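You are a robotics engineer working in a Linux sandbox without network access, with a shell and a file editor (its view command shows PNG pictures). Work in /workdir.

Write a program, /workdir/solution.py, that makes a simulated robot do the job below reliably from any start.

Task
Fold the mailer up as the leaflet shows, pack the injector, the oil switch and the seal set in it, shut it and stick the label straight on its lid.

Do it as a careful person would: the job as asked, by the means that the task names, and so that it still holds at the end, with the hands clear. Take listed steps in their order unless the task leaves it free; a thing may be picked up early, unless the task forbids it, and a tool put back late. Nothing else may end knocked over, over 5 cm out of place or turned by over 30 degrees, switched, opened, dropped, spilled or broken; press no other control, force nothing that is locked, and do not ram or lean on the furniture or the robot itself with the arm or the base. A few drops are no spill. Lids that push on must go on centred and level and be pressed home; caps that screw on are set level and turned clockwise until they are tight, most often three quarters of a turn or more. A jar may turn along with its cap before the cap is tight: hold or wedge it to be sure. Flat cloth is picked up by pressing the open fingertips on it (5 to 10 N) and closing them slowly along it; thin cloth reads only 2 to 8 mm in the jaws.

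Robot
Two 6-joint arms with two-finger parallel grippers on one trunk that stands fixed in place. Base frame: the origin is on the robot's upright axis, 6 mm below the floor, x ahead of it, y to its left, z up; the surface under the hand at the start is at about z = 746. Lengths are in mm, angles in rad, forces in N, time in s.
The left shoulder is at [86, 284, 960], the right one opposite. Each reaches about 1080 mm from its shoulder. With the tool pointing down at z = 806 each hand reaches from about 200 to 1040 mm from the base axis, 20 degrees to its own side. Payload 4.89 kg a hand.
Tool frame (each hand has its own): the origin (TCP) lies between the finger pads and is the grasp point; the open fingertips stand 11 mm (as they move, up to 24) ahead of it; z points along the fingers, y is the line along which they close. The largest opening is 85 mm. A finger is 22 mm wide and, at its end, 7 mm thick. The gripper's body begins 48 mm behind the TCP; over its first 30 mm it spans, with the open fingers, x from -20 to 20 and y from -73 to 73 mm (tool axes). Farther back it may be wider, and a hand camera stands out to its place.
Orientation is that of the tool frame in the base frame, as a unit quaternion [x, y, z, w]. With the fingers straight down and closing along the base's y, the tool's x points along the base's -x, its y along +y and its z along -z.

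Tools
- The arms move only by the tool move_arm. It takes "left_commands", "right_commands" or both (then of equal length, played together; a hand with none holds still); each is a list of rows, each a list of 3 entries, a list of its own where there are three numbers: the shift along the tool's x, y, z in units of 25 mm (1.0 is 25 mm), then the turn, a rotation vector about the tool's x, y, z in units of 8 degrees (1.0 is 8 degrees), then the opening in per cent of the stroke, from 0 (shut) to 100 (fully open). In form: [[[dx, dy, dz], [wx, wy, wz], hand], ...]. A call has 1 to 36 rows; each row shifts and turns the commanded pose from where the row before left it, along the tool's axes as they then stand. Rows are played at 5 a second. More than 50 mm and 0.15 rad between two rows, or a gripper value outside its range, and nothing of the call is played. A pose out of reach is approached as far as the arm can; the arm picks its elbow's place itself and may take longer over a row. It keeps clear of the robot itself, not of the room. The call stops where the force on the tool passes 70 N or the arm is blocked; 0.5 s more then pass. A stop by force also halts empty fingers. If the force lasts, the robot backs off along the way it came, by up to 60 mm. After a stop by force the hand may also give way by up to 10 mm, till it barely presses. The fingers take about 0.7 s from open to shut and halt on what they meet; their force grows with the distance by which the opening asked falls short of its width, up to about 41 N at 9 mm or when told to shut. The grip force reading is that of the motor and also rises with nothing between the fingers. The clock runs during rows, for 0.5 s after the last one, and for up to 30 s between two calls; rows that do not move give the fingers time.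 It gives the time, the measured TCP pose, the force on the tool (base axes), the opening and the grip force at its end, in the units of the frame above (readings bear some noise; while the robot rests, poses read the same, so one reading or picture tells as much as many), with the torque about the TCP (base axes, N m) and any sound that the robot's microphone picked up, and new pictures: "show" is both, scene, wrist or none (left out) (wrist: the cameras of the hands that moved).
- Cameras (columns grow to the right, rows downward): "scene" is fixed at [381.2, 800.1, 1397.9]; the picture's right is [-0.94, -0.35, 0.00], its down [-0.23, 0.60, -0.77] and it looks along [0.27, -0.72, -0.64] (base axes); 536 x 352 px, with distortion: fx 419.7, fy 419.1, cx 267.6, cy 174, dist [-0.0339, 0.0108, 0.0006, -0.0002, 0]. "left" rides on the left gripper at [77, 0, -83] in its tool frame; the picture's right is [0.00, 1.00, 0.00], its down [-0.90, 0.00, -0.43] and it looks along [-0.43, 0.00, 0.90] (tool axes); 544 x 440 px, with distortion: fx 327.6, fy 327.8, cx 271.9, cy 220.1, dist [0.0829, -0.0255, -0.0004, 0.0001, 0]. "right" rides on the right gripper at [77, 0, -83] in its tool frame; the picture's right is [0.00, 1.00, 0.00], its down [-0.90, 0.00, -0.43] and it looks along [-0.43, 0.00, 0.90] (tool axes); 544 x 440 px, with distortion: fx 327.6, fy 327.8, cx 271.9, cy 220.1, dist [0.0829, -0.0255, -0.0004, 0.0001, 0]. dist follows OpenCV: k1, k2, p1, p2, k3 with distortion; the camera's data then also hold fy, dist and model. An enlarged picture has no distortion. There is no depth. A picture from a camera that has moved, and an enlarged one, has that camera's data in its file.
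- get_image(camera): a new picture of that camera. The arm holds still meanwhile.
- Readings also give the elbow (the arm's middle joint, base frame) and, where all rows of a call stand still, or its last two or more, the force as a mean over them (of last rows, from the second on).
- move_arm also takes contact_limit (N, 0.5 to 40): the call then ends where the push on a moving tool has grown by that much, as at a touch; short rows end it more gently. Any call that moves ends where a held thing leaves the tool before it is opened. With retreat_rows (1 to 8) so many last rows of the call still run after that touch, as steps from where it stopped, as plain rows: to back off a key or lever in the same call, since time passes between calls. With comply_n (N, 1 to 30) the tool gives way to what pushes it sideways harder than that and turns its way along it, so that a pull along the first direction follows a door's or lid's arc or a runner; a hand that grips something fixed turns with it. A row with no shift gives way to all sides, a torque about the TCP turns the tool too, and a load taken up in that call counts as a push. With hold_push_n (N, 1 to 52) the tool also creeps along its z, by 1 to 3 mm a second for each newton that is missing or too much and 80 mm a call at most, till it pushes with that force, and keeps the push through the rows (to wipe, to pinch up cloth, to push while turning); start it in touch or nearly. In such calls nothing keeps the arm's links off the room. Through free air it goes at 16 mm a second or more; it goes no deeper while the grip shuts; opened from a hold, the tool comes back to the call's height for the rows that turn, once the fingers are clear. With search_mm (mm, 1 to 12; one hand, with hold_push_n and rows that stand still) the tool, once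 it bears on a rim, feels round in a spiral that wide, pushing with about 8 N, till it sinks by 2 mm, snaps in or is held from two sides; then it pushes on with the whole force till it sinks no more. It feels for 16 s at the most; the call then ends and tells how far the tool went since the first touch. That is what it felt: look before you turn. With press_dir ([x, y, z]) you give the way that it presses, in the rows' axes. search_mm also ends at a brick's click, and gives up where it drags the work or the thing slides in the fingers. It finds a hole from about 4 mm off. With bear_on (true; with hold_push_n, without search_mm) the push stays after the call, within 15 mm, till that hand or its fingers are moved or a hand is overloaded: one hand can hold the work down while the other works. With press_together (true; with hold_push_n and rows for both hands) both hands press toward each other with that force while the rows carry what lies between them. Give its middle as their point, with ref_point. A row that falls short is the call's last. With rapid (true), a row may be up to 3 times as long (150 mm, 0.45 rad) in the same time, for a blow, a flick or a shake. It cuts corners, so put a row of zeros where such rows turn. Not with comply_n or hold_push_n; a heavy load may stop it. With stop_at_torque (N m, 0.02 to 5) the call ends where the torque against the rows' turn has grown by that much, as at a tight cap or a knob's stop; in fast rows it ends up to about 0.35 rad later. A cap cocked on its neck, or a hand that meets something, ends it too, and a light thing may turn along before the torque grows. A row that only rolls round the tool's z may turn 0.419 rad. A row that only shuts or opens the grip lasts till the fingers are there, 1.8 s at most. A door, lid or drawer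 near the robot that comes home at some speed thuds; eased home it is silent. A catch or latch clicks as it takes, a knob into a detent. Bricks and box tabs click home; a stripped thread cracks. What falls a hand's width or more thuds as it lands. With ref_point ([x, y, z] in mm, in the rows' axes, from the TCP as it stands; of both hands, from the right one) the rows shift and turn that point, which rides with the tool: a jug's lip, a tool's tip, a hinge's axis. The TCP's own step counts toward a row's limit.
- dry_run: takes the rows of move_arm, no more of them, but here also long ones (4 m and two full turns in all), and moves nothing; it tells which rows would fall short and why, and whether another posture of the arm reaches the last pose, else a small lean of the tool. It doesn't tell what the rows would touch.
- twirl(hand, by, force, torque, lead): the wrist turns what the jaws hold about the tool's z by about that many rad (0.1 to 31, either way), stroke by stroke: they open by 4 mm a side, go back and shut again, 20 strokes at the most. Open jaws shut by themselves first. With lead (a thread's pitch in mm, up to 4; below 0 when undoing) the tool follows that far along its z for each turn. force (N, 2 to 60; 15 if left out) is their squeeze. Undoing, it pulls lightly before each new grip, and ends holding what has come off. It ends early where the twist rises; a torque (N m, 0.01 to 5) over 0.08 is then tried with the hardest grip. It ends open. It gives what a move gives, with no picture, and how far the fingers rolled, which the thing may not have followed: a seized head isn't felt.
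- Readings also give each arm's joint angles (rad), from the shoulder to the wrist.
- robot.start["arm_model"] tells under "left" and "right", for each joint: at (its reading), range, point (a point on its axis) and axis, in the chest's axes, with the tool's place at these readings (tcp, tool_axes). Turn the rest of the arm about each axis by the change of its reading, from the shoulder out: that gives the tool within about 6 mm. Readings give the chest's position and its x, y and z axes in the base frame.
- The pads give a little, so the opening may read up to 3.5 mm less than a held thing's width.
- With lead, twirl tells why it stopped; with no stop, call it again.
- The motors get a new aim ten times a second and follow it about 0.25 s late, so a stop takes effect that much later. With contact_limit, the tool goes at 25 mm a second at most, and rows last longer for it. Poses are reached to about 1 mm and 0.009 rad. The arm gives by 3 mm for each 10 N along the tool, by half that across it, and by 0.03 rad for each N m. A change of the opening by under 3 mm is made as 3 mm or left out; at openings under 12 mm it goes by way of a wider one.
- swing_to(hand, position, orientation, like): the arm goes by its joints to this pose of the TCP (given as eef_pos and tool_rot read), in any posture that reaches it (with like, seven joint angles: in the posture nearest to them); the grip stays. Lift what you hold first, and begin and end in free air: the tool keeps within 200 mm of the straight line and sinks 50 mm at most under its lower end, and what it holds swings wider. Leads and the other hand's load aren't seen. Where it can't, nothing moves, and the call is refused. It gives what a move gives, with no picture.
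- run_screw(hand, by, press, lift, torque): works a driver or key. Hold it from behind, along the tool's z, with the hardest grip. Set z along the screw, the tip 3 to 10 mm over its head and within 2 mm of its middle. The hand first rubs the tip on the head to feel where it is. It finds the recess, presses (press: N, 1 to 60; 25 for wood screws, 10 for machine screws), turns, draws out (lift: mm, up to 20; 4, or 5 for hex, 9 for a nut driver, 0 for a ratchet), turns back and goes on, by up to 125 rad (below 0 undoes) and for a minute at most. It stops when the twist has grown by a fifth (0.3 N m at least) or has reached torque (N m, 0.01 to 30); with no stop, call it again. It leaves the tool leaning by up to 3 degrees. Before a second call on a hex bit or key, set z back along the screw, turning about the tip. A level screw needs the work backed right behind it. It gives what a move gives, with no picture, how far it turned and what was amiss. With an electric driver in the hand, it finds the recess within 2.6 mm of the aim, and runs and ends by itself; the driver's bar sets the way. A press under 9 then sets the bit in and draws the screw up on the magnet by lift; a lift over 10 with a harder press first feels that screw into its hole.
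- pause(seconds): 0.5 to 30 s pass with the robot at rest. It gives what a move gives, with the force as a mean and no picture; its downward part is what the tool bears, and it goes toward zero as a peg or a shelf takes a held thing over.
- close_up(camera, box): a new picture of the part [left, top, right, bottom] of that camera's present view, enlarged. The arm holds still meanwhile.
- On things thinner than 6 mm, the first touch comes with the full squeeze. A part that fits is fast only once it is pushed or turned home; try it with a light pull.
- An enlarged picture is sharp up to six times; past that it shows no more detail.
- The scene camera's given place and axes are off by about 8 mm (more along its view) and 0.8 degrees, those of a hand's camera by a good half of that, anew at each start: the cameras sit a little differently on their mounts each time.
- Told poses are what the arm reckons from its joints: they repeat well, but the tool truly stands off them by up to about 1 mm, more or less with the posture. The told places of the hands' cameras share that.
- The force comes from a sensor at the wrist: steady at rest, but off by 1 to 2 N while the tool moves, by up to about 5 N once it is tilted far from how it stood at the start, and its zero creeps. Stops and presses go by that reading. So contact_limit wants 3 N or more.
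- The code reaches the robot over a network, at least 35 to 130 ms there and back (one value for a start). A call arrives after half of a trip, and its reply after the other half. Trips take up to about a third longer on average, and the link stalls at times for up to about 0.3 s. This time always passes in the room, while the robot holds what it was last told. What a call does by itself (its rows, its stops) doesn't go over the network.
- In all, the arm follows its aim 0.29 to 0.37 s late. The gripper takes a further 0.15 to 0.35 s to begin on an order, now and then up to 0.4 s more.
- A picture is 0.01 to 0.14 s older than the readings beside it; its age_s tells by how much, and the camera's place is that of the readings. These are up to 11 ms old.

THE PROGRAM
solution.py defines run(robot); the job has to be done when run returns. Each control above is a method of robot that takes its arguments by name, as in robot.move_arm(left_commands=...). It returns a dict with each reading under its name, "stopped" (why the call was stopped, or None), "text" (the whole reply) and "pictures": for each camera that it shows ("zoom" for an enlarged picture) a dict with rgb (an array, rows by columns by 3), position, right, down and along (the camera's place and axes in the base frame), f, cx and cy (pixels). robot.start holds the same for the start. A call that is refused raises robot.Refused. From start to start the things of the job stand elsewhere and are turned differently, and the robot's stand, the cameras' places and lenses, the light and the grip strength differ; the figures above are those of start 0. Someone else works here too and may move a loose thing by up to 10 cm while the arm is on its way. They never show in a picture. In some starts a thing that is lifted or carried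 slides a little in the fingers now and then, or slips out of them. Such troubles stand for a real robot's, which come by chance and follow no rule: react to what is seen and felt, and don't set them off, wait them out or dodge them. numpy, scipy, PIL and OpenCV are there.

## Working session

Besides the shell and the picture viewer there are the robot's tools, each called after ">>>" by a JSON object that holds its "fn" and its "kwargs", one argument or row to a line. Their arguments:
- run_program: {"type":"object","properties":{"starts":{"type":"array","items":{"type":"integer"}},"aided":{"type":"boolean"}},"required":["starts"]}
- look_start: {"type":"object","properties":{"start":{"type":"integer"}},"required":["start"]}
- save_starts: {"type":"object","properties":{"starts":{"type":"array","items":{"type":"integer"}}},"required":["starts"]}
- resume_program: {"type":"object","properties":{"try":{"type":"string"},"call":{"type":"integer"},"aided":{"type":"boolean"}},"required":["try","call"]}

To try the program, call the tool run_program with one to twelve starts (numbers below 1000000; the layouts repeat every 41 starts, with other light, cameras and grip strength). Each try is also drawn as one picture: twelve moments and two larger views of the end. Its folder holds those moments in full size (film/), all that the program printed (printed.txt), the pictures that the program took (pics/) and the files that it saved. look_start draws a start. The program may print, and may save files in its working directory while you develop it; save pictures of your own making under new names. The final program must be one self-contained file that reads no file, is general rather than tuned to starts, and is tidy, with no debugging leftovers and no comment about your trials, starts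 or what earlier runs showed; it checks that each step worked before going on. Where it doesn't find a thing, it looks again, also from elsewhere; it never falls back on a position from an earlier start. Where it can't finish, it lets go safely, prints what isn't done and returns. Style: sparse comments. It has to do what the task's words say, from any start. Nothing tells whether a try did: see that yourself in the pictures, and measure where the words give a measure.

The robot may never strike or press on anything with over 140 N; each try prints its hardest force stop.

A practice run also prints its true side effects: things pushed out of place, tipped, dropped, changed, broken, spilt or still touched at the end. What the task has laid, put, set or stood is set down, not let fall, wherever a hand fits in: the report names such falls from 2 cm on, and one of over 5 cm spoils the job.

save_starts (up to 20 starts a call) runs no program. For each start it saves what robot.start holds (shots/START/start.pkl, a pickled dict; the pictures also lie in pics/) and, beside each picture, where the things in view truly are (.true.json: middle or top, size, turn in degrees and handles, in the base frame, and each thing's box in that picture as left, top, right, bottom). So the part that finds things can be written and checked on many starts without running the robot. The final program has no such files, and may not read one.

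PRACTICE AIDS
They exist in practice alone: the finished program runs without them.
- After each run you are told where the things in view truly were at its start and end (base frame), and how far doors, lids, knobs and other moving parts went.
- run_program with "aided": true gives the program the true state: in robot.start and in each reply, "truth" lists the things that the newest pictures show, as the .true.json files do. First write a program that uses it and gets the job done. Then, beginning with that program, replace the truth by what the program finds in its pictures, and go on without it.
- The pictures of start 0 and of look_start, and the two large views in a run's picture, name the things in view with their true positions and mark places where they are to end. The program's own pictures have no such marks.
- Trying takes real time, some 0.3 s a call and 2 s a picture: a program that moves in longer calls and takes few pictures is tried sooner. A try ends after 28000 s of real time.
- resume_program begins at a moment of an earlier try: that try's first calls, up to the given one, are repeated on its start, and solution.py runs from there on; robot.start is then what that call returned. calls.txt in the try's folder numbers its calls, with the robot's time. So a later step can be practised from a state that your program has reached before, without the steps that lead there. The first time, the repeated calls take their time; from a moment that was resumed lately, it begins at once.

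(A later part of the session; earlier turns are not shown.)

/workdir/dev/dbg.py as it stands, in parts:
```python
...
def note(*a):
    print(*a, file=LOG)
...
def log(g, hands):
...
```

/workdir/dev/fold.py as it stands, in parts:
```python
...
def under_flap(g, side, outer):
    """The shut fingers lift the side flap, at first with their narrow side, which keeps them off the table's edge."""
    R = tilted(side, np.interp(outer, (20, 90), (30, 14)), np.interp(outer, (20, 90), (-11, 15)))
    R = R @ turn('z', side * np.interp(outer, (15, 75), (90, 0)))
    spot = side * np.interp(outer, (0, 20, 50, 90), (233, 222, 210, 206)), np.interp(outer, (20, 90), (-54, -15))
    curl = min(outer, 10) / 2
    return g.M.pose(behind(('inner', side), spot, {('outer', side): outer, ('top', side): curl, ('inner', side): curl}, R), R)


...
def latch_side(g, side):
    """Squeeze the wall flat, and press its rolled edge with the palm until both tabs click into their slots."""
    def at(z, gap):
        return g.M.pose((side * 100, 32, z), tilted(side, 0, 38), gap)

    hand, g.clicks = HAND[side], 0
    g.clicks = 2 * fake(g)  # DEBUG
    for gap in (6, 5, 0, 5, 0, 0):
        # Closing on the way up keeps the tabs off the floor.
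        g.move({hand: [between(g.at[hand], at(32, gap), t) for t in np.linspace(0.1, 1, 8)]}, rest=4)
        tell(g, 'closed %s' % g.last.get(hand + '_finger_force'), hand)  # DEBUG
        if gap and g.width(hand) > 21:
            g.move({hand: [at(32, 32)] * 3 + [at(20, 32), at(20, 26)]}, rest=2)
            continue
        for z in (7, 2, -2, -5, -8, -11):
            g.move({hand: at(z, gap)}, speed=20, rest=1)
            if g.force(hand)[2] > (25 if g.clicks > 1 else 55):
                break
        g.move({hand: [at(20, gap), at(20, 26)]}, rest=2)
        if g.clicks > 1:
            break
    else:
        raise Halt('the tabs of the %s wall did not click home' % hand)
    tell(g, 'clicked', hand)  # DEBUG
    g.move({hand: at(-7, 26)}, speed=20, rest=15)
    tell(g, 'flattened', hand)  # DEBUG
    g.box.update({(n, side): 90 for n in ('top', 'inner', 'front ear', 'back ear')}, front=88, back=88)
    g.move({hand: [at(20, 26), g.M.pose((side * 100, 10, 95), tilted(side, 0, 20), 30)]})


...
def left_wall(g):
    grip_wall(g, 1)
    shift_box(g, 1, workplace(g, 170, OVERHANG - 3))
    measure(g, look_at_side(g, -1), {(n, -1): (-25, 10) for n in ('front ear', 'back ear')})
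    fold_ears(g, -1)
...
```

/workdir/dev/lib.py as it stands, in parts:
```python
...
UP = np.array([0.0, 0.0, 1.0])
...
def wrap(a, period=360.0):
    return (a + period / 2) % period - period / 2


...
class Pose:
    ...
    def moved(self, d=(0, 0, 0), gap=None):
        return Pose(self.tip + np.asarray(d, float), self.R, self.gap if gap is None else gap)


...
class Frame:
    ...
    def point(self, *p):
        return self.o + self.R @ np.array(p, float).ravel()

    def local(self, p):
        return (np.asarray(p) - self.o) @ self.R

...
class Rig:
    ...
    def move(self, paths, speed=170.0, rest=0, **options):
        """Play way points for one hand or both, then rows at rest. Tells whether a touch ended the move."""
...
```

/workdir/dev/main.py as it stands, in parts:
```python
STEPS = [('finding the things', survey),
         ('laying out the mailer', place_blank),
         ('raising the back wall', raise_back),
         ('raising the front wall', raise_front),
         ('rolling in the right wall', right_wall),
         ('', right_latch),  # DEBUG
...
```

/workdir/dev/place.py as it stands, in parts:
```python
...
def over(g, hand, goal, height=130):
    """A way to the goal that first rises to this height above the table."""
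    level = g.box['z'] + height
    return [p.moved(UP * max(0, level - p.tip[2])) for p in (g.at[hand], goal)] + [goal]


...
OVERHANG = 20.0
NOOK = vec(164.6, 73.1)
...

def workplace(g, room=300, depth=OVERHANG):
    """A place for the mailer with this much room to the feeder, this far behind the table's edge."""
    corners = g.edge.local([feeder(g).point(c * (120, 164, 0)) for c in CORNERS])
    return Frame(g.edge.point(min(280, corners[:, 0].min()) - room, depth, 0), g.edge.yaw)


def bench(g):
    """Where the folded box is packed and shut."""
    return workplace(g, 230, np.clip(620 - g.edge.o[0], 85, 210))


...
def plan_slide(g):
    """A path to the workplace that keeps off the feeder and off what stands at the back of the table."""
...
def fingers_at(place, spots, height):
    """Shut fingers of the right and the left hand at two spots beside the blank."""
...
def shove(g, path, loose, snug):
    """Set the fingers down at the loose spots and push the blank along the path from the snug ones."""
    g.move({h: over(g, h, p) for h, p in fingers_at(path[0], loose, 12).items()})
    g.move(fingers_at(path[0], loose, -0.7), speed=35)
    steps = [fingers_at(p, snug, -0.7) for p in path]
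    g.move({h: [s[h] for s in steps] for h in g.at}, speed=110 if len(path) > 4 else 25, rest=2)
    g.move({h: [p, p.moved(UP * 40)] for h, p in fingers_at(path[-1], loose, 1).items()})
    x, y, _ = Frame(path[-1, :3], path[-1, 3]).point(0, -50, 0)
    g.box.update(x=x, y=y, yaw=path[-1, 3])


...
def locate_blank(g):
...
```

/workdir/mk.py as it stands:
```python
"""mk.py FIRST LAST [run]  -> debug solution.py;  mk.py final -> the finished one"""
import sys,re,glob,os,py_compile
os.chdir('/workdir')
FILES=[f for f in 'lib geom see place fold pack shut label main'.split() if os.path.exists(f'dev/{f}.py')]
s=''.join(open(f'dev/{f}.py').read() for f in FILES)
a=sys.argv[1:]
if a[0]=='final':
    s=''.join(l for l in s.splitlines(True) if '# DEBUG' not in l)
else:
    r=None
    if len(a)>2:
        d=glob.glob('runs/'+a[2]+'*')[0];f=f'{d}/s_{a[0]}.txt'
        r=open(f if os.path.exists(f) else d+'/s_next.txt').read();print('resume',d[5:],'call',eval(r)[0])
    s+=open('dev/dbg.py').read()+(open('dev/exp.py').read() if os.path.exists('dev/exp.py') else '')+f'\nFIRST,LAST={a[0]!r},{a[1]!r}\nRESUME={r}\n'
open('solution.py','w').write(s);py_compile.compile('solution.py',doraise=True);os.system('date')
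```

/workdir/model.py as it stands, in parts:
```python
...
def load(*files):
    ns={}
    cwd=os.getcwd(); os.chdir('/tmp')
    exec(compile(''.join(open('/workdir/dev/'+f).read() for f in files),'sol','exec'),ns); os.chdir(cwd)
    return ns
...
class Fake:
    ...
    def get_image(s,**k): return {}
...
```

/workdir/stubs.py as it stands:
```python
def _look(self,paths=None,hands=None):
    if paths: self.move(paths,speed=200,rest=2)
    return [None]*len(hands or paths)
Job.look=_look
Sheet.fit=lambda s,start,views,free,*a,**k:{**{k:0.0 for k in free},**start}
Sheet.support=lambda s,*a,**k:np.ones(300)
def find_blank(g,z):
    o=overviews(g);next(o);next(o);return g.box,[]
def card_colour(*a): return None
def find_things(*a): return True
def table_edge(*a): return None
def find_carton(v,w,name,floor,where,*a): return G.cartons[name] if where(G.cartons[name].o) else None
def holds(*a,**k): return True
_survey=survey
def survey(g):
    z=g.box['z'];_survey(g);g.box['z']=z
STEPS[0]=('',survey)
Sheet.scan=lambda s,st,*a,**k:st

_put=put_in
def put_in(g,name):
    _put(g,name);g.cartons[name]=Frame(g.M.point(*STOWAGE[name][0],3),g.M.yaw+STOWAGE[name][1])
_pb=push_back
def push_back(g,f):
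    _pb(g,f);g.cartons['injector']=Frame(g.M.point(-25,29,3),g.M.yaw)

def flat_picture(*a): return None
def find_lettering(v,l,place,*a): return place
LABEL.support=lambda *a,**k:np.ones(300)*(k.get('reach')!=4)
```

```bash
cd /workdir && cat > dev/exp.py <<'E'

def probe(g):
    locate_blank(g)
    path = plan_slide(g)
    spots = np.array([NOOK, -NOOK]); loose, snug = spots + 7 * np.sign(spots), spots + 3 * np.sign(spots)
    g.move({h: over(g, h, p) for h, p in fingers_at(path[0], loose, 12).items()})
    g.move(fingers_at(path[0], loose, -0.7), speed=35)
    steps = [fingers_at(p, snug, -0.7) for p in path[:-6]]
    g.move({h: [s[h] for s in steps] for h in g.at}, speed=110)
    for p in np.linspace(path[-7], path[-1] + 1.5 * (path[-1] - path[-2]), 16)[1:]:
        x, y, _ = Frame(p[:3], p[3]).point(0, -50, 0)
        g.box.update(x=x, y=y, yaw=p[3])
        g.move(fingers_at(p, snug, -0.7), speed=110)
        g.robot.get_image(camera='scene'); m = g.robot.T['mailer']
        note('tab', g.edge.local(Frame(m['centre'], m['yaw']).point(234, -22, 0))[1].round(1), round(wrap(m['yaw'] - p[3]), 1))
STEPS.append(('', probe))
E
python3 - <<'E'
import pickle
open('/workdir/runs/048_start16/s_probe.txt','w').write(repr((43,pickle.load(open('/workdir/runs/048_start16/v043.pkl','rb'))['state'])))
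E
python3 mk.py probe probe 048_start16
```

```text
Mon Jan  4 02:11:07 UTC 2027
resume 048_start16 call 43
```

>>> {"fn": "resume_program", "kwargs": {
  "try": "048_start16",
  "call": 43,
  "aided": true
}}

```text
start 16: the program ran to its end; ended at 99 s after 39 calls; force stops 0; side effects: sk mailer right back ear is still touched; picture: runs/049_start16/film.png
truly, at the start (base frame, mm): mailer middle [742.0, 115.0, 750.0], turned 124.0 degrees; injector middle [841.0, 352.0, 760.0], turned 13.0 degrees; mailer inside top [739.0, 113.0, 752.0], turned 124.0 degrees; oil switch middle [677.0, 372.0, 765.0], turned 125.0 degrees; seal set middle [560.0, 373.0, 760.0], turned -92.0 degrees; label middle [541.0, -235.0, 824.0], turned -119.0 degrees; mailer left lid wing middle [653.0, -82.0, 750.0], turned to 0.0 degrees (shut 90.0, open 0.0); mailer left back ear middle [737.0, -41.0, 750.0], turned to 0.0 degrees (shut 90.0, open 0.0); mailer lid middle [590.0, 14.0, 750.0], turned to -0.0 degrees (shut 90.0, open 0.0); label feeder middle [574.0, -253.0, 786.0], turned -119.0 degrees; mailer tuck flap middle [518.0, -34.0, 750.0], turned to -0.0 degrees (shut 90.0, open 0.0); mailer back wall middle [665.0, 64.0, 750.0], turned to -0.0 degrees (shut 90.0, open 0.0); mailer right inner wall middle [631.0, 282.0, 750.0], turned to 0.0 degrees (shut 90.0, open 0.0); mailer right wall top middle [649.0, 255.0, 750.0], turned to 0.0 degrees (shut 90.0, open 0.0); mailer left outer wall middle [816.0, 3.0, 750.0], turned to 0.0 degrees (shut 90.0, open 0.0); mailer left wall top middle [835.0, -25.0, 750.0], turned to 0.0 degrees (shut 90.0, open 0.0)
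truly, at the end (base frame, mm): mailer middle [453.0, 143.0, 750.0], turned -90.0 degrees; injector middle [841.0, 352.0, 760.0], turned 13.0 degrees; mailer inside top [457.0, 143.0, 752.0], turned -90.0 degrees; oil switch middle [694.0, 402.0, 765.0], turned 126.0 degrees; seal set middle [578.0, 470.0, 760.0], turned -92.0 degrees; label middle [541.0, -235.0, 824.0], turned -119.0 degrees; mailer left front ear middle [362.0, 270.0, 750.0], turned to -0.1 degrees (shut 90.0, open 0.0); mailer right back ear middle [544.0, 16.0, 750.0], turned to 0.0 degrees (shut 90.0, open 0.0); mailer right wall top middle [453.0, -25.0, 750.0], turned to 0.0 degrees (shut 90.0, open 0.0); mailer right outer wall middle [453.0, 9.0, 750.0], turned to 0.0 degrees (shut 90.0, open 0.0); mailer left wall top middle [452.0, 311.0, 750.0], turned to 0.0 degrees (shut 90.0, open 0.0); mailer right inner wall middle [453.0, -58.0, 750.0], turned to 0.0 degrees (shut 90.0, open 0.0); mailer left outer wall middle [452.0, 277.0, 750.0], turned to 0.0 degrees (shut 90.0, open 0.0); mailer left inner wall middle [452.0, 344.0, 750.0], turned to 0.0 degrees (shut 90.0, open 0.0); mailer right lid wing middle [637.0, 29.0, 750.0], turned to 0.0 degrees (shut 90.0, open 0.0); mailer front wall middle [361.0, 143.0, 750.0], turned to -0.0 degrees (shut 90.0, open 0.0)
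truly, parts that move: mailer left lid wing turns from 90 (shut) to 0 (open) degrees: 0 at the start, 0 to 0 on the way, 0 at the end; mailer left back ear turns from 90 (shut) to 0 (open) degrees: 0 at the start, 0 to 0 on the way, 0 at the end; mailer lid turns from 90 (shut) to 0 (open) degrees: -0 at the start, -0 to -0 on the way, 0 at the end; mailer tuck flap turns from 90 (shut) to 0 (open) degrees: -0 at the start, -0 to -0 on the way, 0 at the end; mailer back wall turns from 90 (shut) to 0 (open) degrees: -0 at the start, -0 to -0 on the way, -0 at the end; mailer right inner wall turns from 90 (shut) to 0 (open) degrees: 0 at the start, 0 to 0 on the way, 0 at the end; mailer right wall top turns from 90 (shut) to 0 (open) degrees: 0 at the start, 0 to 0 on the way, 0 at the end; mailer left outer wall turns from 90 (shut) to 0 (open) degrees: 0 at the start, 0 to 0 on the way, 0 at the end
```

```bash
cd /workdir && cut -c1-170 $(ls -d runs/* | tail -1)/log.txt
```

```text
STAGE probe 43 t=74
t=75.8 | r -7,196,261 e 0,0,0 F 0,0,-1 g 0.0 | l -15,-95,262 e 0,0,1 F 1,0,0 g 0.0
support 0.99 lag [-6.  -2.4  0. ] -1.4
SEE blank err 0.0,1.6,0.4 -0.1d t0 | 
t=80.1 | r 171,80,13 e 0,0,1 F 0,0,0 g 0.0 | l -171,-80,13 e 1,0,1 F 0,0,0 g 0.0
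t=81.2 | r 172,80,0 e 0,0,1 F 0,0,0 g 0.0 | l -171,-80,0 e 1,0,1 F 0,0,1 g 0.0
t=84.7 | r 96,190,0 e 0,0,1 F 2,1,2 g 0.0 | l 54,-176,1 e 1,0,1 F -1,-1,0 g 0.0
t=85.6 | r 168,75,0 e 0,-1,1 F 1,-1,3 g 0.0 | l -167,-77,1 e 0,-1,1 F -1,1,0 g 0.0
tab -75.1 -2.2
t=86.5 | r 168,75,0 e 0,-1,1 F 1,-2,3 g 0.0 | l -167,-76,1 e 0,0,1 F 0,0,0 g 0.0
tab -70.1 -2.5
t=87.5 | r 168,75,0 e 0,-1,1 F 2,-3,5 g 0.0 | l -167,-77,1 e 0,-1,1 F 0,0,1 g 0.0
tab -64.9 -2.7
t=88.4 | r 167,76,1 e 0,0,1 F 2,-2,3 g 0.0 | l -167,-76,1 e 0,0,1 F 0,0,0 g 0.0
tab -58.5 -3.0
t=89.3 | r 168,76,0 e 0,0,1 F 1,-3,5 g 0.0 | l -167,-76,2 e 0,0,1 F 0,0,0 g 0.0
tab -53.0 -3.3
t=90.3 | r 168,76,0 e 0,-1,1 F 2,-2,4 g 0.0 | l -167,-76,2 e 0,0,2 F -1,0,3 g 0.0
tab -43.6 -2.5
t=91.2 | r 167,76,0 e 0,-1,1 F 2,-2,3 g 0.0 | l -167,-76,2 e 0,0,2 F -1,2,3 g 0.0
tab -36.9 -2.8
t=92.2 | r 168,75,0 e 0,-1,1 F 1,-1,4 g 0.0 | l -167,-77,1 e 0,-1,0 F -1,0,0 g 0.0
tab -31.9 -3.0
t=93.1 | r 168,75,0 e 0,-1,1 F 2,-3,4 g 0.0 | l -167,-77,1 e 0,-1,1 F 0,1,0 g 0.0
tab -25.0 -3.3
t=94.1 | r 168,75,0 e 0,-1,1 F 2,-2,4 g 0.0 | l -167,-77,1 e 1,-1,1 F -1,0,0 g 0.0
tab -14.0 -2.6
t=95.0 | r 167,76,0 e 0,-1,1 F 2,-2,4 g 0.0 | l -167,-77,1 e 1,-1,1 F 0,0,0 g 0.0
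tab -6.9 -2.8
t=96.0 | r 168,75,0 e 0,-1,1 F 1,-2,3 g 0.0 | l -167,-76,1 e 1,0,1 F 0,0,0 g 0.0
tab 0.3 -3.1
t=96.9 | r 168,75,0 e 1,-1,1 F 1,-2,4 g 0.0 | l -168,-77,2 e 0,-1,1 F 0,1,0 g 0.0
tab 6.6 -3.4
t=97.8 | r 168,75,0 e 0,-1,1 F 3,-2,4 g 0.0 | l -167,-77,2 e 0,0,1 F -1,0,-1 g 0.0
tab 18.9 -2.6
t=98.8 | r 167,76,0 e 0,0,1 F 2,-1,2 g 0.0 | l -167,-76,2 e 1,0,1 F 0,0,0 g 0.0
tab 26.1 -2.9
DONE 79 t=99
SEE end err 0.7,5.5,0.4 -2.9d t0 | 
```

```bash
cd /workdir && rm dev/exp.py && python3 - <<'E'
s=open('dev/place.py').read()
s=s.replace('''    g.move({h: [s[h] for s in steps] for h in g.at}, speed=110 if len(path) > 4 else 25, rest=2)
    g.move({h: [p, p.moved(UP * 40)] for h, p in fingers_at(path[-1], loose, 1).items()})
''','''    snagged = g.move({h: [s[h] for s in steps] for h in g.at}, speed=50, rest=2, contact_limit=25)
    g.move({h: [p, p.moved(UP * 40)] for h, p in (g.at if snagged else fingers_at(path[-1], loose, 1)).items()})
''')
s=s.replace('''def workplace(g, room=300, depth=OVERHANG):''','''def workplace(g, room=300, depth=OVERHANG, skew=-2):''')
s=s.replace('''- room, depth, 0), g.edge.yaw)''','''- room, depth, 0), g.edge.yaw + skew)''')
s=s.replace("np.clip(620 - g.edge.o[0], 85, 210))","np.clip(620 - g.edge.o[0], 85, 210), 0)")
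open('dev/place.py','w').write(s)
s=open('dev/fold.py').read()
s=s.replace("workplace(g, 170, OVERHANG - 3)","workplace(g, 170, OVERHANG - 3, 0)")
s=s.replace("np.interp(outer, (20, 90), (-54, -15))","np.interp(outer, (10, 90), (-63, -15))")
open('dev/fold.py','w').write(s)
E
SKIP='latch_side|LINK|SBOX' python3 off.py raise_back left_roll 1 2 13 16 21 90 91 92 93; python3 - <<'E'
import pickle
L=pickle.load(open('/workdir/layouts.pkl','rb'))
print({n:(round(l['edge'][0]),round(l['edge'][1])) for n,l in L.items()})
E
```

```text
start_back:12<raise_back:1 r KNUCKLE/tuck 1
start_back:15<raise_back:1 r KNUCKLE/tuck 0
fold_ears:10<right_wall:1 r W3/things 15
fold_ears:13<right_wall:1 r W3/things 15
fold_ears:10<left_wall:4 l W3/things 9
fold_ears:13<left_wall:4 l W3/things 9; l KNUCKLE/back ear- 3
raise_front:4 r w1/TRUNK -8 x1@91; r w2/TRUNK -10 x1@91; r w3/TRUNK -3 x2@93
raise_front:5 r w1/TRUNK -0 x1@91; r w2/TRUNK -3 x1@91; r w3/TRUNK 2 x2@93
raise_front:9 r w1/TRUNK 8 x1@91; r w2/TRUNK 4 x1@91
fold_ears:14<left_wall:4 l SHOULDER -9 x1@91; l JOINT2 3 x1@91
fold_ears:8<left_wall:4 l JOINT2 4 x1@91; l SHOULDER -3 x1@91
fold_ears:14<right_wall:1 r SHOULDER -15 x1@93; r JOINT2 2 x1@93
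fold_ears:8<right_wall:1 r JOINT2 3 x1@93; r SHOULDER -7 x1@93
roll_side:3<right_wall:2 r SHOULDER 4 x1@93
roll_side:4<right_wall:2 r SHOULDER -1 x1@93
roll_side:6<right_wall:2 r SHOULDER 1 x1@93
roll_side:9<right_wall:2 r SHOULDER 8 x1@93
time [230, 230, 230, 230, 230, 230, 230, 230, 230]
{0: (433, -90), 1: (538, -94), 2: (427, -90), 3: (466, -91), 4: (537, -93), 5: (479, -94), 6: (554, -86), 7: (457, -91), 8: (460, -95), 9: (518, -85), 10: (443, -85), 11: (475, -96), 12: (433, -95), 13: (460, -90), 14: (427, -90), 15: (494, -83), 16: (409, -94), 17: (504, -94), 18: (567, -91), 19: (452, -89), 20: (544, -95), 21: (591, -84), 22: (554, -85), 23: (571, -93), 24: (443, -94), 25: (492, -92)}
```

```bash
cd /workdir; python3 mk.py survey stick_label
cat > st.sh <<'E'
#!/bin/bash
# summary of the last run's starts
cd /workdir; r=${1:-$(ls runs | tail -1 | cut -c1-3)}
for d in runs/${r}_*; do echo "== $d $(grep STAGE $d/log.txt | tail -1) $(grep -E 'HALT|CRASH|DONE|Error' $d/log.txt | cut -c1-150)"; grep -E "${2:-SEE end}" $d/log.txt | cut -c1-150; done
E
chmod +x st.sh
```

```text
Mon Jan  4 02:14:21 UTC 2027
```

>>> {"fn": "run_program", "kwargs": {
  "starts": [2,13,16],
  "aided": true
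}}

```text
start 2: the program ran to its end; ended at 652 s after 339 calls; force stops 0; side effects: none; picture: runs/050_start2/film.png
truly, at the start (base frame, mm): mailer middle [715.0, 6.0, 733.0], turned -156.0 degrees; injector middle [722.0, 340.0, 743.0], turned -135.0 degrees; mailer inside top [717.0, 2.0, 735.0], turned -156.0 degrees; oil switch middle [499.0, 153.0, 748.0], turned 175.0 degrees; seal set middle [562.0, 248.0, 743.0], turned -53.0 degrees; label middle [690.0, -412.0, 807.0], turned -90.0 degrees; mailer right inner wall middle [531.0, -75.0, 733.0], turned to 0.0 degrees (shut 90.0, open 0.0); mailer right wall top middle [561.0, -62.0, 733.0], turned to 0.0 degrees (shut 90.0, open 0.0); mailer right back ear middle [635.0, -128.0, 733.0], turned to 0.0 degrees (shut 90.0, open 0.0); mailer right outer wall middle [593.0, -48.0, 733.0], turned to 0.0 degrees (shut 90.0, open 0.0); mailer right lid wing middle [684.0, -209.0, 733.0], turned to 0.0 degrees (shut 90.0, open 0.0); mailer right front ear middle [562.0, 38.0, 733.0], turned to -0.0 degrees (shut 90.0, open 0.0); mailer back wall middle [752.0, -79.0, 733.0], turned to -0.0 degrees (shut 90.0, open 0.0); mailer front wall middle [679.0, 90.0, 733.0], turned to 0.0 degrees (shut 90.0, open 0.0); mailer lid middle [788.0, -162.0, 733.0], turned to -0.0 degrees (shut 90.0, open 0.0); mailer left front ear middle [796.0, 140.0, 733.0], turned to -0.0 degrees (shut 90.0, open 0.0)
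truly, at the end (base frame, mm): label middle [624.0, -71.0, 794.0], turned -88.0 degrees; mailer right wall top middle [624.0, -150.0, 795.0], turned to 88.7 degrees (shut 90.0, open 0.0); mailer left wall top middle [617.0, 50.0, 794.0], turned to 93.9 degrees (shut 90.0, open 0.0); mailer right lid wing middle [624.0, -141.0, 769.0], turned to 93.0 degrees (shut 90.0, open 0.0); mailer right outer wall middle [624.0, -154.0, 764.0], turned to 89.5 degrees (shut 90.0, open 0.0); mailer left lid wing middle [618.0, 41.0, 769.0], turned to 91.1 degrees (shut 90.0, open 0.0); mailer left outer wall middle [617.0, 53.0, 764.0], turned to 89.6 degrees (shut 90.0, open 0.0); mailer right inner wall middle [624.0, -146.0, 765.0], turned to 90.6 degrees (shut 90.0, open 0.0); mailer left inner wall middle [617.0, 46.0, 764.0], turned to 85.4 degrees (shut 90.0, open 0.0); mailer lid middle [622.0, -50.0, 792.0], turned to 91.5 degrees (shut 90.0, open 0.0); mailer front wall middle [559.0, -52.0, 764.0], turned to 89.5 degrees (shut 90.0, open 0.0); mailer tuck flap middle [562.0, -52.0, 763.0], turned to 88.1 degrees (shut 90.0, open 0.0); mailer back wall middle [682.0, -48.0, 764.0], turned to 90.7 degrees (shut 90.0, open 0.0); label feeder middle [727.0, -412.0, 769.0], turned -90.0 degrees
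truly, parts that move: mailer right inner wall turns from 90 (shut) to 0 (open) degrees: 0 at the start, 0 to 120 on the way, 90.6 at the end; mailer right wall top turns from 90 (shut) to 0 (open) degrees: 0 at the start, 0 to 94 on the way, 88.7 at the end; mailer right back ear turns from 90 (shut) to 0 (open) degrees: 0 at the start, -22.2 to 151.3 on the way, 89.5 at the end; mailer right outer wall turns from 90 (shut) to 0 (open) degrees: 0 at the start, 0 to 90.4 on the way, 89.5 at the end; mailer right lid wing turns from 90 (shut) to 0 (open) degrees: 0 at the start, 0 to 157.8 on the way, 93 at the end; mailer right front ear turns from 90 (shut) to 0 (open) degrees: -0 at the start, -27.9 to 153.4 on the way, 89.5 at the end; mailer back wall turns from 90 (shut) to 0 (open) degrees: -0 at the start, -0.7 to 145.7 on the way, 90.7 at the end; mailer front wall turns from 90 (shut) to 0 (open) degrees: 0 at the start, -0.2 to 146.9 on the way, 89.5 at the end

start 13: the program ran to its end; ended at 703 s after 343 calls; force stops 0; side effects: none; picture: runs/050_start13/film.png
truly, at the start (base frame, mm): mailer middle [750.0, -110.0, 737.0], turned -11.0 degrees; injector middle [703.0, 256.0, 746.0], turned 150.0 degrees; mailer inside top [751.0, -106.0, 738.0], turned -11.0 degrees; oil switch middle [569.0, 405.0, 751.0], turned 91.0 degrees; seal set middle [588.0, 265.0, 746.0], turned -3.0 degrees; label middle [600.0, -390.0, 810.0], turned -72.0 degrees; mailer left front ear middle [607.0, -173.0, 737.0], turned to -0.0 degrees (shut 90.0, open 0.0); mailer left inner wall middle [553.0, -70.0, 737.0], turned to 0.0 degrees (shut 90.0, open 0.0); mailer left wall top middle [585.0, -76.0, 737.0], turned to 0.0 degrees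 (shut 90.0, open 0.0); mailer left outer wall middle [619.0, -83.0, 737.0], turned to 0.0 degrees (shut 90.0, open 0.0); label feeder middle [635.0, -379.0, 773.0], turned -72.0 degrees; mailer front wall middle [732.0, -200.0, 737.0], turned to 0.0 degrees (shut 90.0, open 0.0); mailer left back ear middle [643.0, 4.0, 737.0], turned to 0.0 degrees (shut 90.0, open 0.0); mailer left lid wing middle [674.0, 93.0, 737.0], turned to 0.0 degrees (shut 90.0, open 0.0); mailer tuck flap middle [804.0, 154.0, 737.0], turned to -0.0 degrees (shut 90.0, open 0.0); mailer back wall middle [768.0, -19.0, 737.0], turned to -0.0 degrees (shut 90.0, open 0.0)
truly, at the end (base frame, mm): label middle [628.0, -67.0, 798.0], turned -90.0 degrees; mailer right wall top middle [624.0, -147.0, 798.0], turned to 88.2 degrees (shut 90.0, open 0.0); mailer left wall top middle [624.0, 53.0, 798.0], turned to 94.1 degrees (shut 90.0, open 0.0); mailer right lid wing middle [624.0, -138.0, 773.0], turned to 92.8 degrees (shut 90.0, open 0.0); mailer left lid wing middle [625.0, 44.0, 773.0], turned to 93.4 degrees (shut 90.0, open 0.0); mailer right outer wall middle [624.0, -150.0, 768.0], turned to 89.6 degrees (shut 90.0, open 0.0); mailer left outer wall middle [624.0, 57.0, 768.0], turned to 89.6 degrees (shut 90.0, open 0.0); mailer right inner wall middle [624.0, -143.0, 768.0], turned to 91.1 degrees (shut 90.0, open 0.0); mailer left inner wall middle [624.0, 50.0, 768.0], turned to 85.2 degrees (shut 90.0, open 0.0); mailer lid middle [625.0, -47.0, 796.0], turned to 91.5 degrees (shut 90.0, open 0.0); label feeder middle [635.0, -379.0, 773.0], turned -72.0 degrees; mailer front wall middle [562.0, -47.0, 767.0], turned to 89.6 degrees (shut 90.0, open 0.0); mailer tuck flap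 middle [565.0, -47.0, 766.0], turned to 88.1 degrees (shut 90.0, open 0.0); mailer back wall middle [685.0, -47.0, 768.0], turned to 90.7 degrees (shut 90.0, open 0.0)
truly, parts that move: mailer left front ear turns from 90 (shut) to 0 (open) degrees: -0 at the start, -26.5 to 154.1 on the way, 89.5 at the end; mailer left inner wall turns from 90 (shut) to 0 (open) degrees: 0 at the start, 0 to 109.9 on the way, 85.2 at the end; mailer left wall top turns from 90 (shut) to 0 (open) degrees: 0 at the start, -0.3 to 98.2 on the way, 94.1 at the end; mailer left outer wall turns from 90 (shut) to 0 (open) degrees: 0 at the start, -0.1 to 90.4 on the way, 89.6 at the end; mailer front wall turns from 90 (shut) to 0 (open) degrees: 0 at the start, -0.3 to 145.9 on the way, 89.6 at the end; mailer left back ear turns from 90 (shut) to 0 (open) degrees: 0 at the start, -20.9 to 154.4 on the way, 89.5 at the end; mailer left lid wing turns from 90 (shut) to 0 (open) degrees: 0 at the start, -0.5 to 158 on the way, 93.4 at the end; mailer tuck flap turns from 90 (shut) to 0 (open) degrees: -0 at the start, -0 to 106.3 on the way, 88.1 at the end

start 16: the program ran to its end; ended at 702 s after 359 calls; force stops 0; side effects: none; picture: runs/050_start16/film.png
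truly, at the start (base frame, mm): mailer middle [742.0, 115.0, 750.0], turned 124.0 degrees; injector middle [841.0, 352.0, 760.0], turned 13.0 degrees; mailer inside top [739.0, 113.0, 752.0], turned 124.0 degrees; oil switch middle [677.0, 372.0, 765.0], turned 125.0 degrees; seal set middle [560.0, 373.0, 760.0], turned -92.0 degrees; label middle [541.0, -235.0, 824.0], turned -119.0 degrees; mailer left lid wing middle [653.0, -82.0, 750.0], turned to 0.0 degrees (shut 90.0, open 0.0); mailer left back ear middle [737.0, -41.0, 750.0], turned to 0.0 degrees (shut 90.0, open 0.0); mailer lid middle [590.0, 14.0, 750.0], turned to -0.0 degrees (shut 90.0, open 0.0); label feeder middle [574.0, -253.0, 786.0], turned -119.0 degrees; mailer tuck flap middle [518.0, -34.0, 750.0], turned to -0.0 degrees (shut 90.0, open 0.0); mailer back wall middle [665.0, 64.0, 750.0], turned to -0.0 degrees (shut 90.0, open 0.0); mailer right inner wall middle [631.0, 282.0, 750.0], turned to 0.0 degrees (shut 90.0, open 0.0); mailer right wall top middle [649.0, 255.0, 750.0], turned to 0.0 degrees (shut 90.0, open 0.0); mailer left outer wall middle [816.0, 3.0, 750.0], turned to 0.0 degrees (shut 90.0, open 0.0); mailer left wall top middle [835.0, -25.0, 750.0], turned to 0.0 degrees (shut 90.0, open 0.0)
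truly, at the end (base frame, mm): label middle [630.0, 46.0, 811.0], turned -93.0 degrees; mailer right wall top middle [624.0, -34.0, 812.0], turned to 88.3 degrees (shut 90.0, open 0.0); mailer left wall top middle [634.0, 167.0, 811.0], turned to 93.7 degrees (shut 90.0, open 0.0); mailer left lid wing middle [634.0, 157.0, 786.0], turned to 92.2 degrees (shut 90.0, open 0.0); mailer right lid wing middle [625.0, -25.0, 786.0], turned to 92.3 degrees (shut 90.0, open 0.0); mailer left outer wall middle [634.0, 170.0, 781.0], turned to 89.6 degrees (shut 90.0, open 0.0); mailer right outer wall middle [623.0, -37.0, 781.0], turned to 89.6 degrees (shut 90.0, open 0.0); mailer right inner wall middle [624.0, -30.0, 782.0], turned to 91.0 degrees (shut 90.0, open 0.0); mailer left inner wall middle [634.0, 163.0, 781.0], turned to 85.6 degrees (shut 90.0, open 0.0); label feeder middle [574.0, -253.0, 786.0], turned -119.0 degrees; mailer lid middle [630.0, 66.0, 809.0], turned to 91.5 degrees (shut 90.0, open 0.0); mailer front wall middle [567.0, 70.0, 781.0], turned to 89.6 degrees (shut 90.0, open 0.0); mailer tuck flap middle [570.0, 70.0, 780.0], turned to 88.1 degrees (shut 90.0, open 0.0); mailer back wall middle [690.0, 63.0, 781.0], turned to 90.7 degrees (shut 90.0, open 0.0)
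truly, parts that move: mailer left lid wing turns from 90 (shut) to 0 (open) degrees: 0 at the start, 0 to 156.5 on the way, 92.2 at the end; mailer left back ear turns from 90 (shut) to 0 (open) degrees: 0 at the start, -17.6 to 153.3 on the way, 89.5 at the end; mailer lid turns from 90 (shut) to 0 (open) degrees: -0 at the start, -2.4 to 91.5 on the way, 91.5 at the end; mailer tuck flap turns from 90 (shut) to 0 (open) degrees: -0 at the start, -0 to 105.6 on the way, 88.1 at the end; mailer back wall turns from 90 (shut) to 0 (open) degrees: -0 at the start, -0.6 to 143.9 on the way, 90.7 at the end; mailer right inner wall turns from 90 (shut) to 0 (open) degrees: 0 at the start, 0 to 120.7 on the way, 91 at the end; mailer right wall top turns from 90 (shut) to 0 (open) degrees: 0 at the start, 0 to 94 on the way, 88.3 at the end; mailer left outer wall turns from 90 (shut) to 0 (open) degrees: 0 at the start, -0.1 to 90.3 on the way, 89.6 at the end
```

```bash
cd /workdir && ./st.sh "" "SEE (end|under|flap|curled|closed|clicked|flattened)|heard"
```

```text
== runs/050_start13 STAGE stick_label 299 t=615 DONE 340 t=701
SEE under err 0.3,-0.5,0.4 -0.3d t0 | Lbe=-7 Lfe=-12 back=80 front=80
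SEE flap up err 0.3,0.5,0.4 0.7d t0 | Lbe=-7 Rinner=5 Rtop=6 back=80 front=80
SEE curled F6 err 0.3,0.5,0.4 0.7d t0 | Lbe=-7 Rtop=56 back=80 front=80
SEE closed 9.5 err 1.3,-0.5,2.4 0.7d t1 | Lbe=-7 Rinner=121 Rtop=58 back=82 front=82
t=260.0 | r 101,33,13 e 1,1,21 F 5,-2,54 g 9.5 heard: click, click
SEE clicked err 1.3,-0.5,0.4 0.7d t0 | Lbe=-7 Rinner=86
SEE flattened err 1.3,-0.5,0.4 0.7d t0 | Lbe=-7 Lfe=-12 Rinner=86 Rtop=94
SEE under err 2.6,0.1,0.4 0.6d t0 | 
SEE flap up err 0.6,0.2,0.4 -0.4d t0 | Linner=5 Ltop=6
SEE curled F1 err 0.6,1.2,0.4 -0.4d t0 | Linner=50 Ltop=98
SEE closed 25.2 err -3.4,1.2,3.4 -0.4d t2 | Linner=64 Ltop=97
SEE closed 14.2 err -0.4,1.2,4.4 -0.4d t2 | Linner=110 Ltop=70
t=353.1 | l -99,32,16 e 1,0,9 F -2,1,18 g 9.5 heard: click, click
SEE clicked err 0.6,1.2,0.4 -0.4d t0 | Linner=94 Ltop=86
SEE flattened err 0.6,1.2,0.4 -0.4d t0 | Linner=86 Ltop=94
SEE end err -0.0,-0.2,0.4 0.2d t0 | Linner=85 Ltop=94
== runs/050_start16 STAGE stick_label 315 t=620 DONE 356 t=701
SEE under err 1.7,1.2,0.4 -0.3d t0 | Lbe=-5 Lfe=-15 back=79 front=82
SEE flap up err 1.7,1.2,0.4 -0.3d t0 | Lbe=-5 Rinner=5 Rtop=6 back=79 front=82
SEE curled F6 err 0.7,1.1,0.4 -0.3d t0 | Lbe=-5 Rbe=94 Rfe=95 Rtop=55 back=80 front=82
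SEE closed 9.9 err 1.7,1.2,2.4 -0.3d t1 | Lbe=-5 Rinner=121 Rtop=58 back=82 front=82
t=285.5 | r 100,34,14 e 0,2,22 F 9,-2,49 g 9.5 heard: click, click
SEE clicked err 0.7,1.1,0.4 0.7d t0 | Lbe=-5 Rinner=96 Rtop=83
SEE flattened err 0.7,1.1,0.4 0.7d t0 | Lbe=-5 Rtop=94
SEE under err 1.7,0.5,1.4 0.1d t0 | 
SEE flap up err 0.7,0.4,1.4 0.1d t0 | Linner=5 Ltop=6
SEE curled F2 err 0.6,1.4,1.4 0.1d t0 | Linner=48 Ltop=99
SEE closed 22.6 err -3.4,1.2,3.4 0.1d t1 | Linner=64 Ltop=97
SEE closed 12.8 err -0.4,1.4,4.4 0.1d t1 | Linner=110 Ltop=70
t=373.0 | l -100,34,16 e 0,2,9 F -2,0,22 g 9.5 heard: click, click
SEE clicked err 0.6,1.4,1.4 0.1d t0 | 
SEE flattened err 0.7,0.4,1.4 0.1d t1 | Linner=85 Ltop=95
SEE end err 1.5,1.0,0.4 0.1d t0 | Linner=86 Ltop=94
== runs/050_start2 STAGE stick_label 295 t=568 DONE 336 t=651
SEE under err 0.8,1.3,-0.1 -0.3d t0 | Lbe=-8 Lfe=-13 back=80 front=81
SEE flap up err 0.8,1.3,-0.1 -0.3d t0 | Lbe=-8 Rinner=5 Rtop=6 back=80 front=81
SEE curled F3 err 0.8,1.3,-0.1 -0.3d t0 | Lbe=-8 Rtop=59 back=81 front=81
SEE closed 12.1 err 0.8,1.3,0.9 -0.3d t1 | Lbe=-8 Rinner=120 Rtop=60 back=82 front=82
t=247.1 | r 100,32,13 e 0,0,21 F 4,-2,55 g 9.7 heard: click, click
SEE clicked err -0.2,2.3,-0.1 0.7d t0 | Lbe=-8
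SEE flattened err -0.2,1.3,-0.1 0.7d t0 | Lbe=-8 Lfe=-13 Rinner=86 Rtop=94
SEE under err 1.2,1.9,-0.1 0.1d t0 | 
SEE flap up err 1.2,1.9,-0.1 0.1d t0 | Linner=5 Ltop=6
SEE curled F6 err 1.2,2.9,-0.1 -0.9d t0 | Linner=51 Ltop=98
SEE closed 11.3 err 0.2,2.9,0.9 -0.9d t0 | Linner=106 Ltop=74
t=326.5 | l -98,33,15 e 2,1,8 F -1,-1,24 g 9.7 heard: click, click
SEE clicked err 1.2,1.9,-0.1 0.1d t0 | 
SEE flattened err 1.2,1.9,0.9 0.1d t0 | Linner=86 Ltop=94
SEE end err 0.6,1.8,-0.1 -0.1d t0 | Linner=85 Ltop=94
```

```bash
cd /workdir && sed -i 's/at(-7, 26)}, speed=20, rest=15/at(-3, 26)}, speed=20, rest=12/' dev/fold.py; python3 mk.py survey stick_label
```

```text
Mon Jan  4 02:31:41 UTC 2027
```

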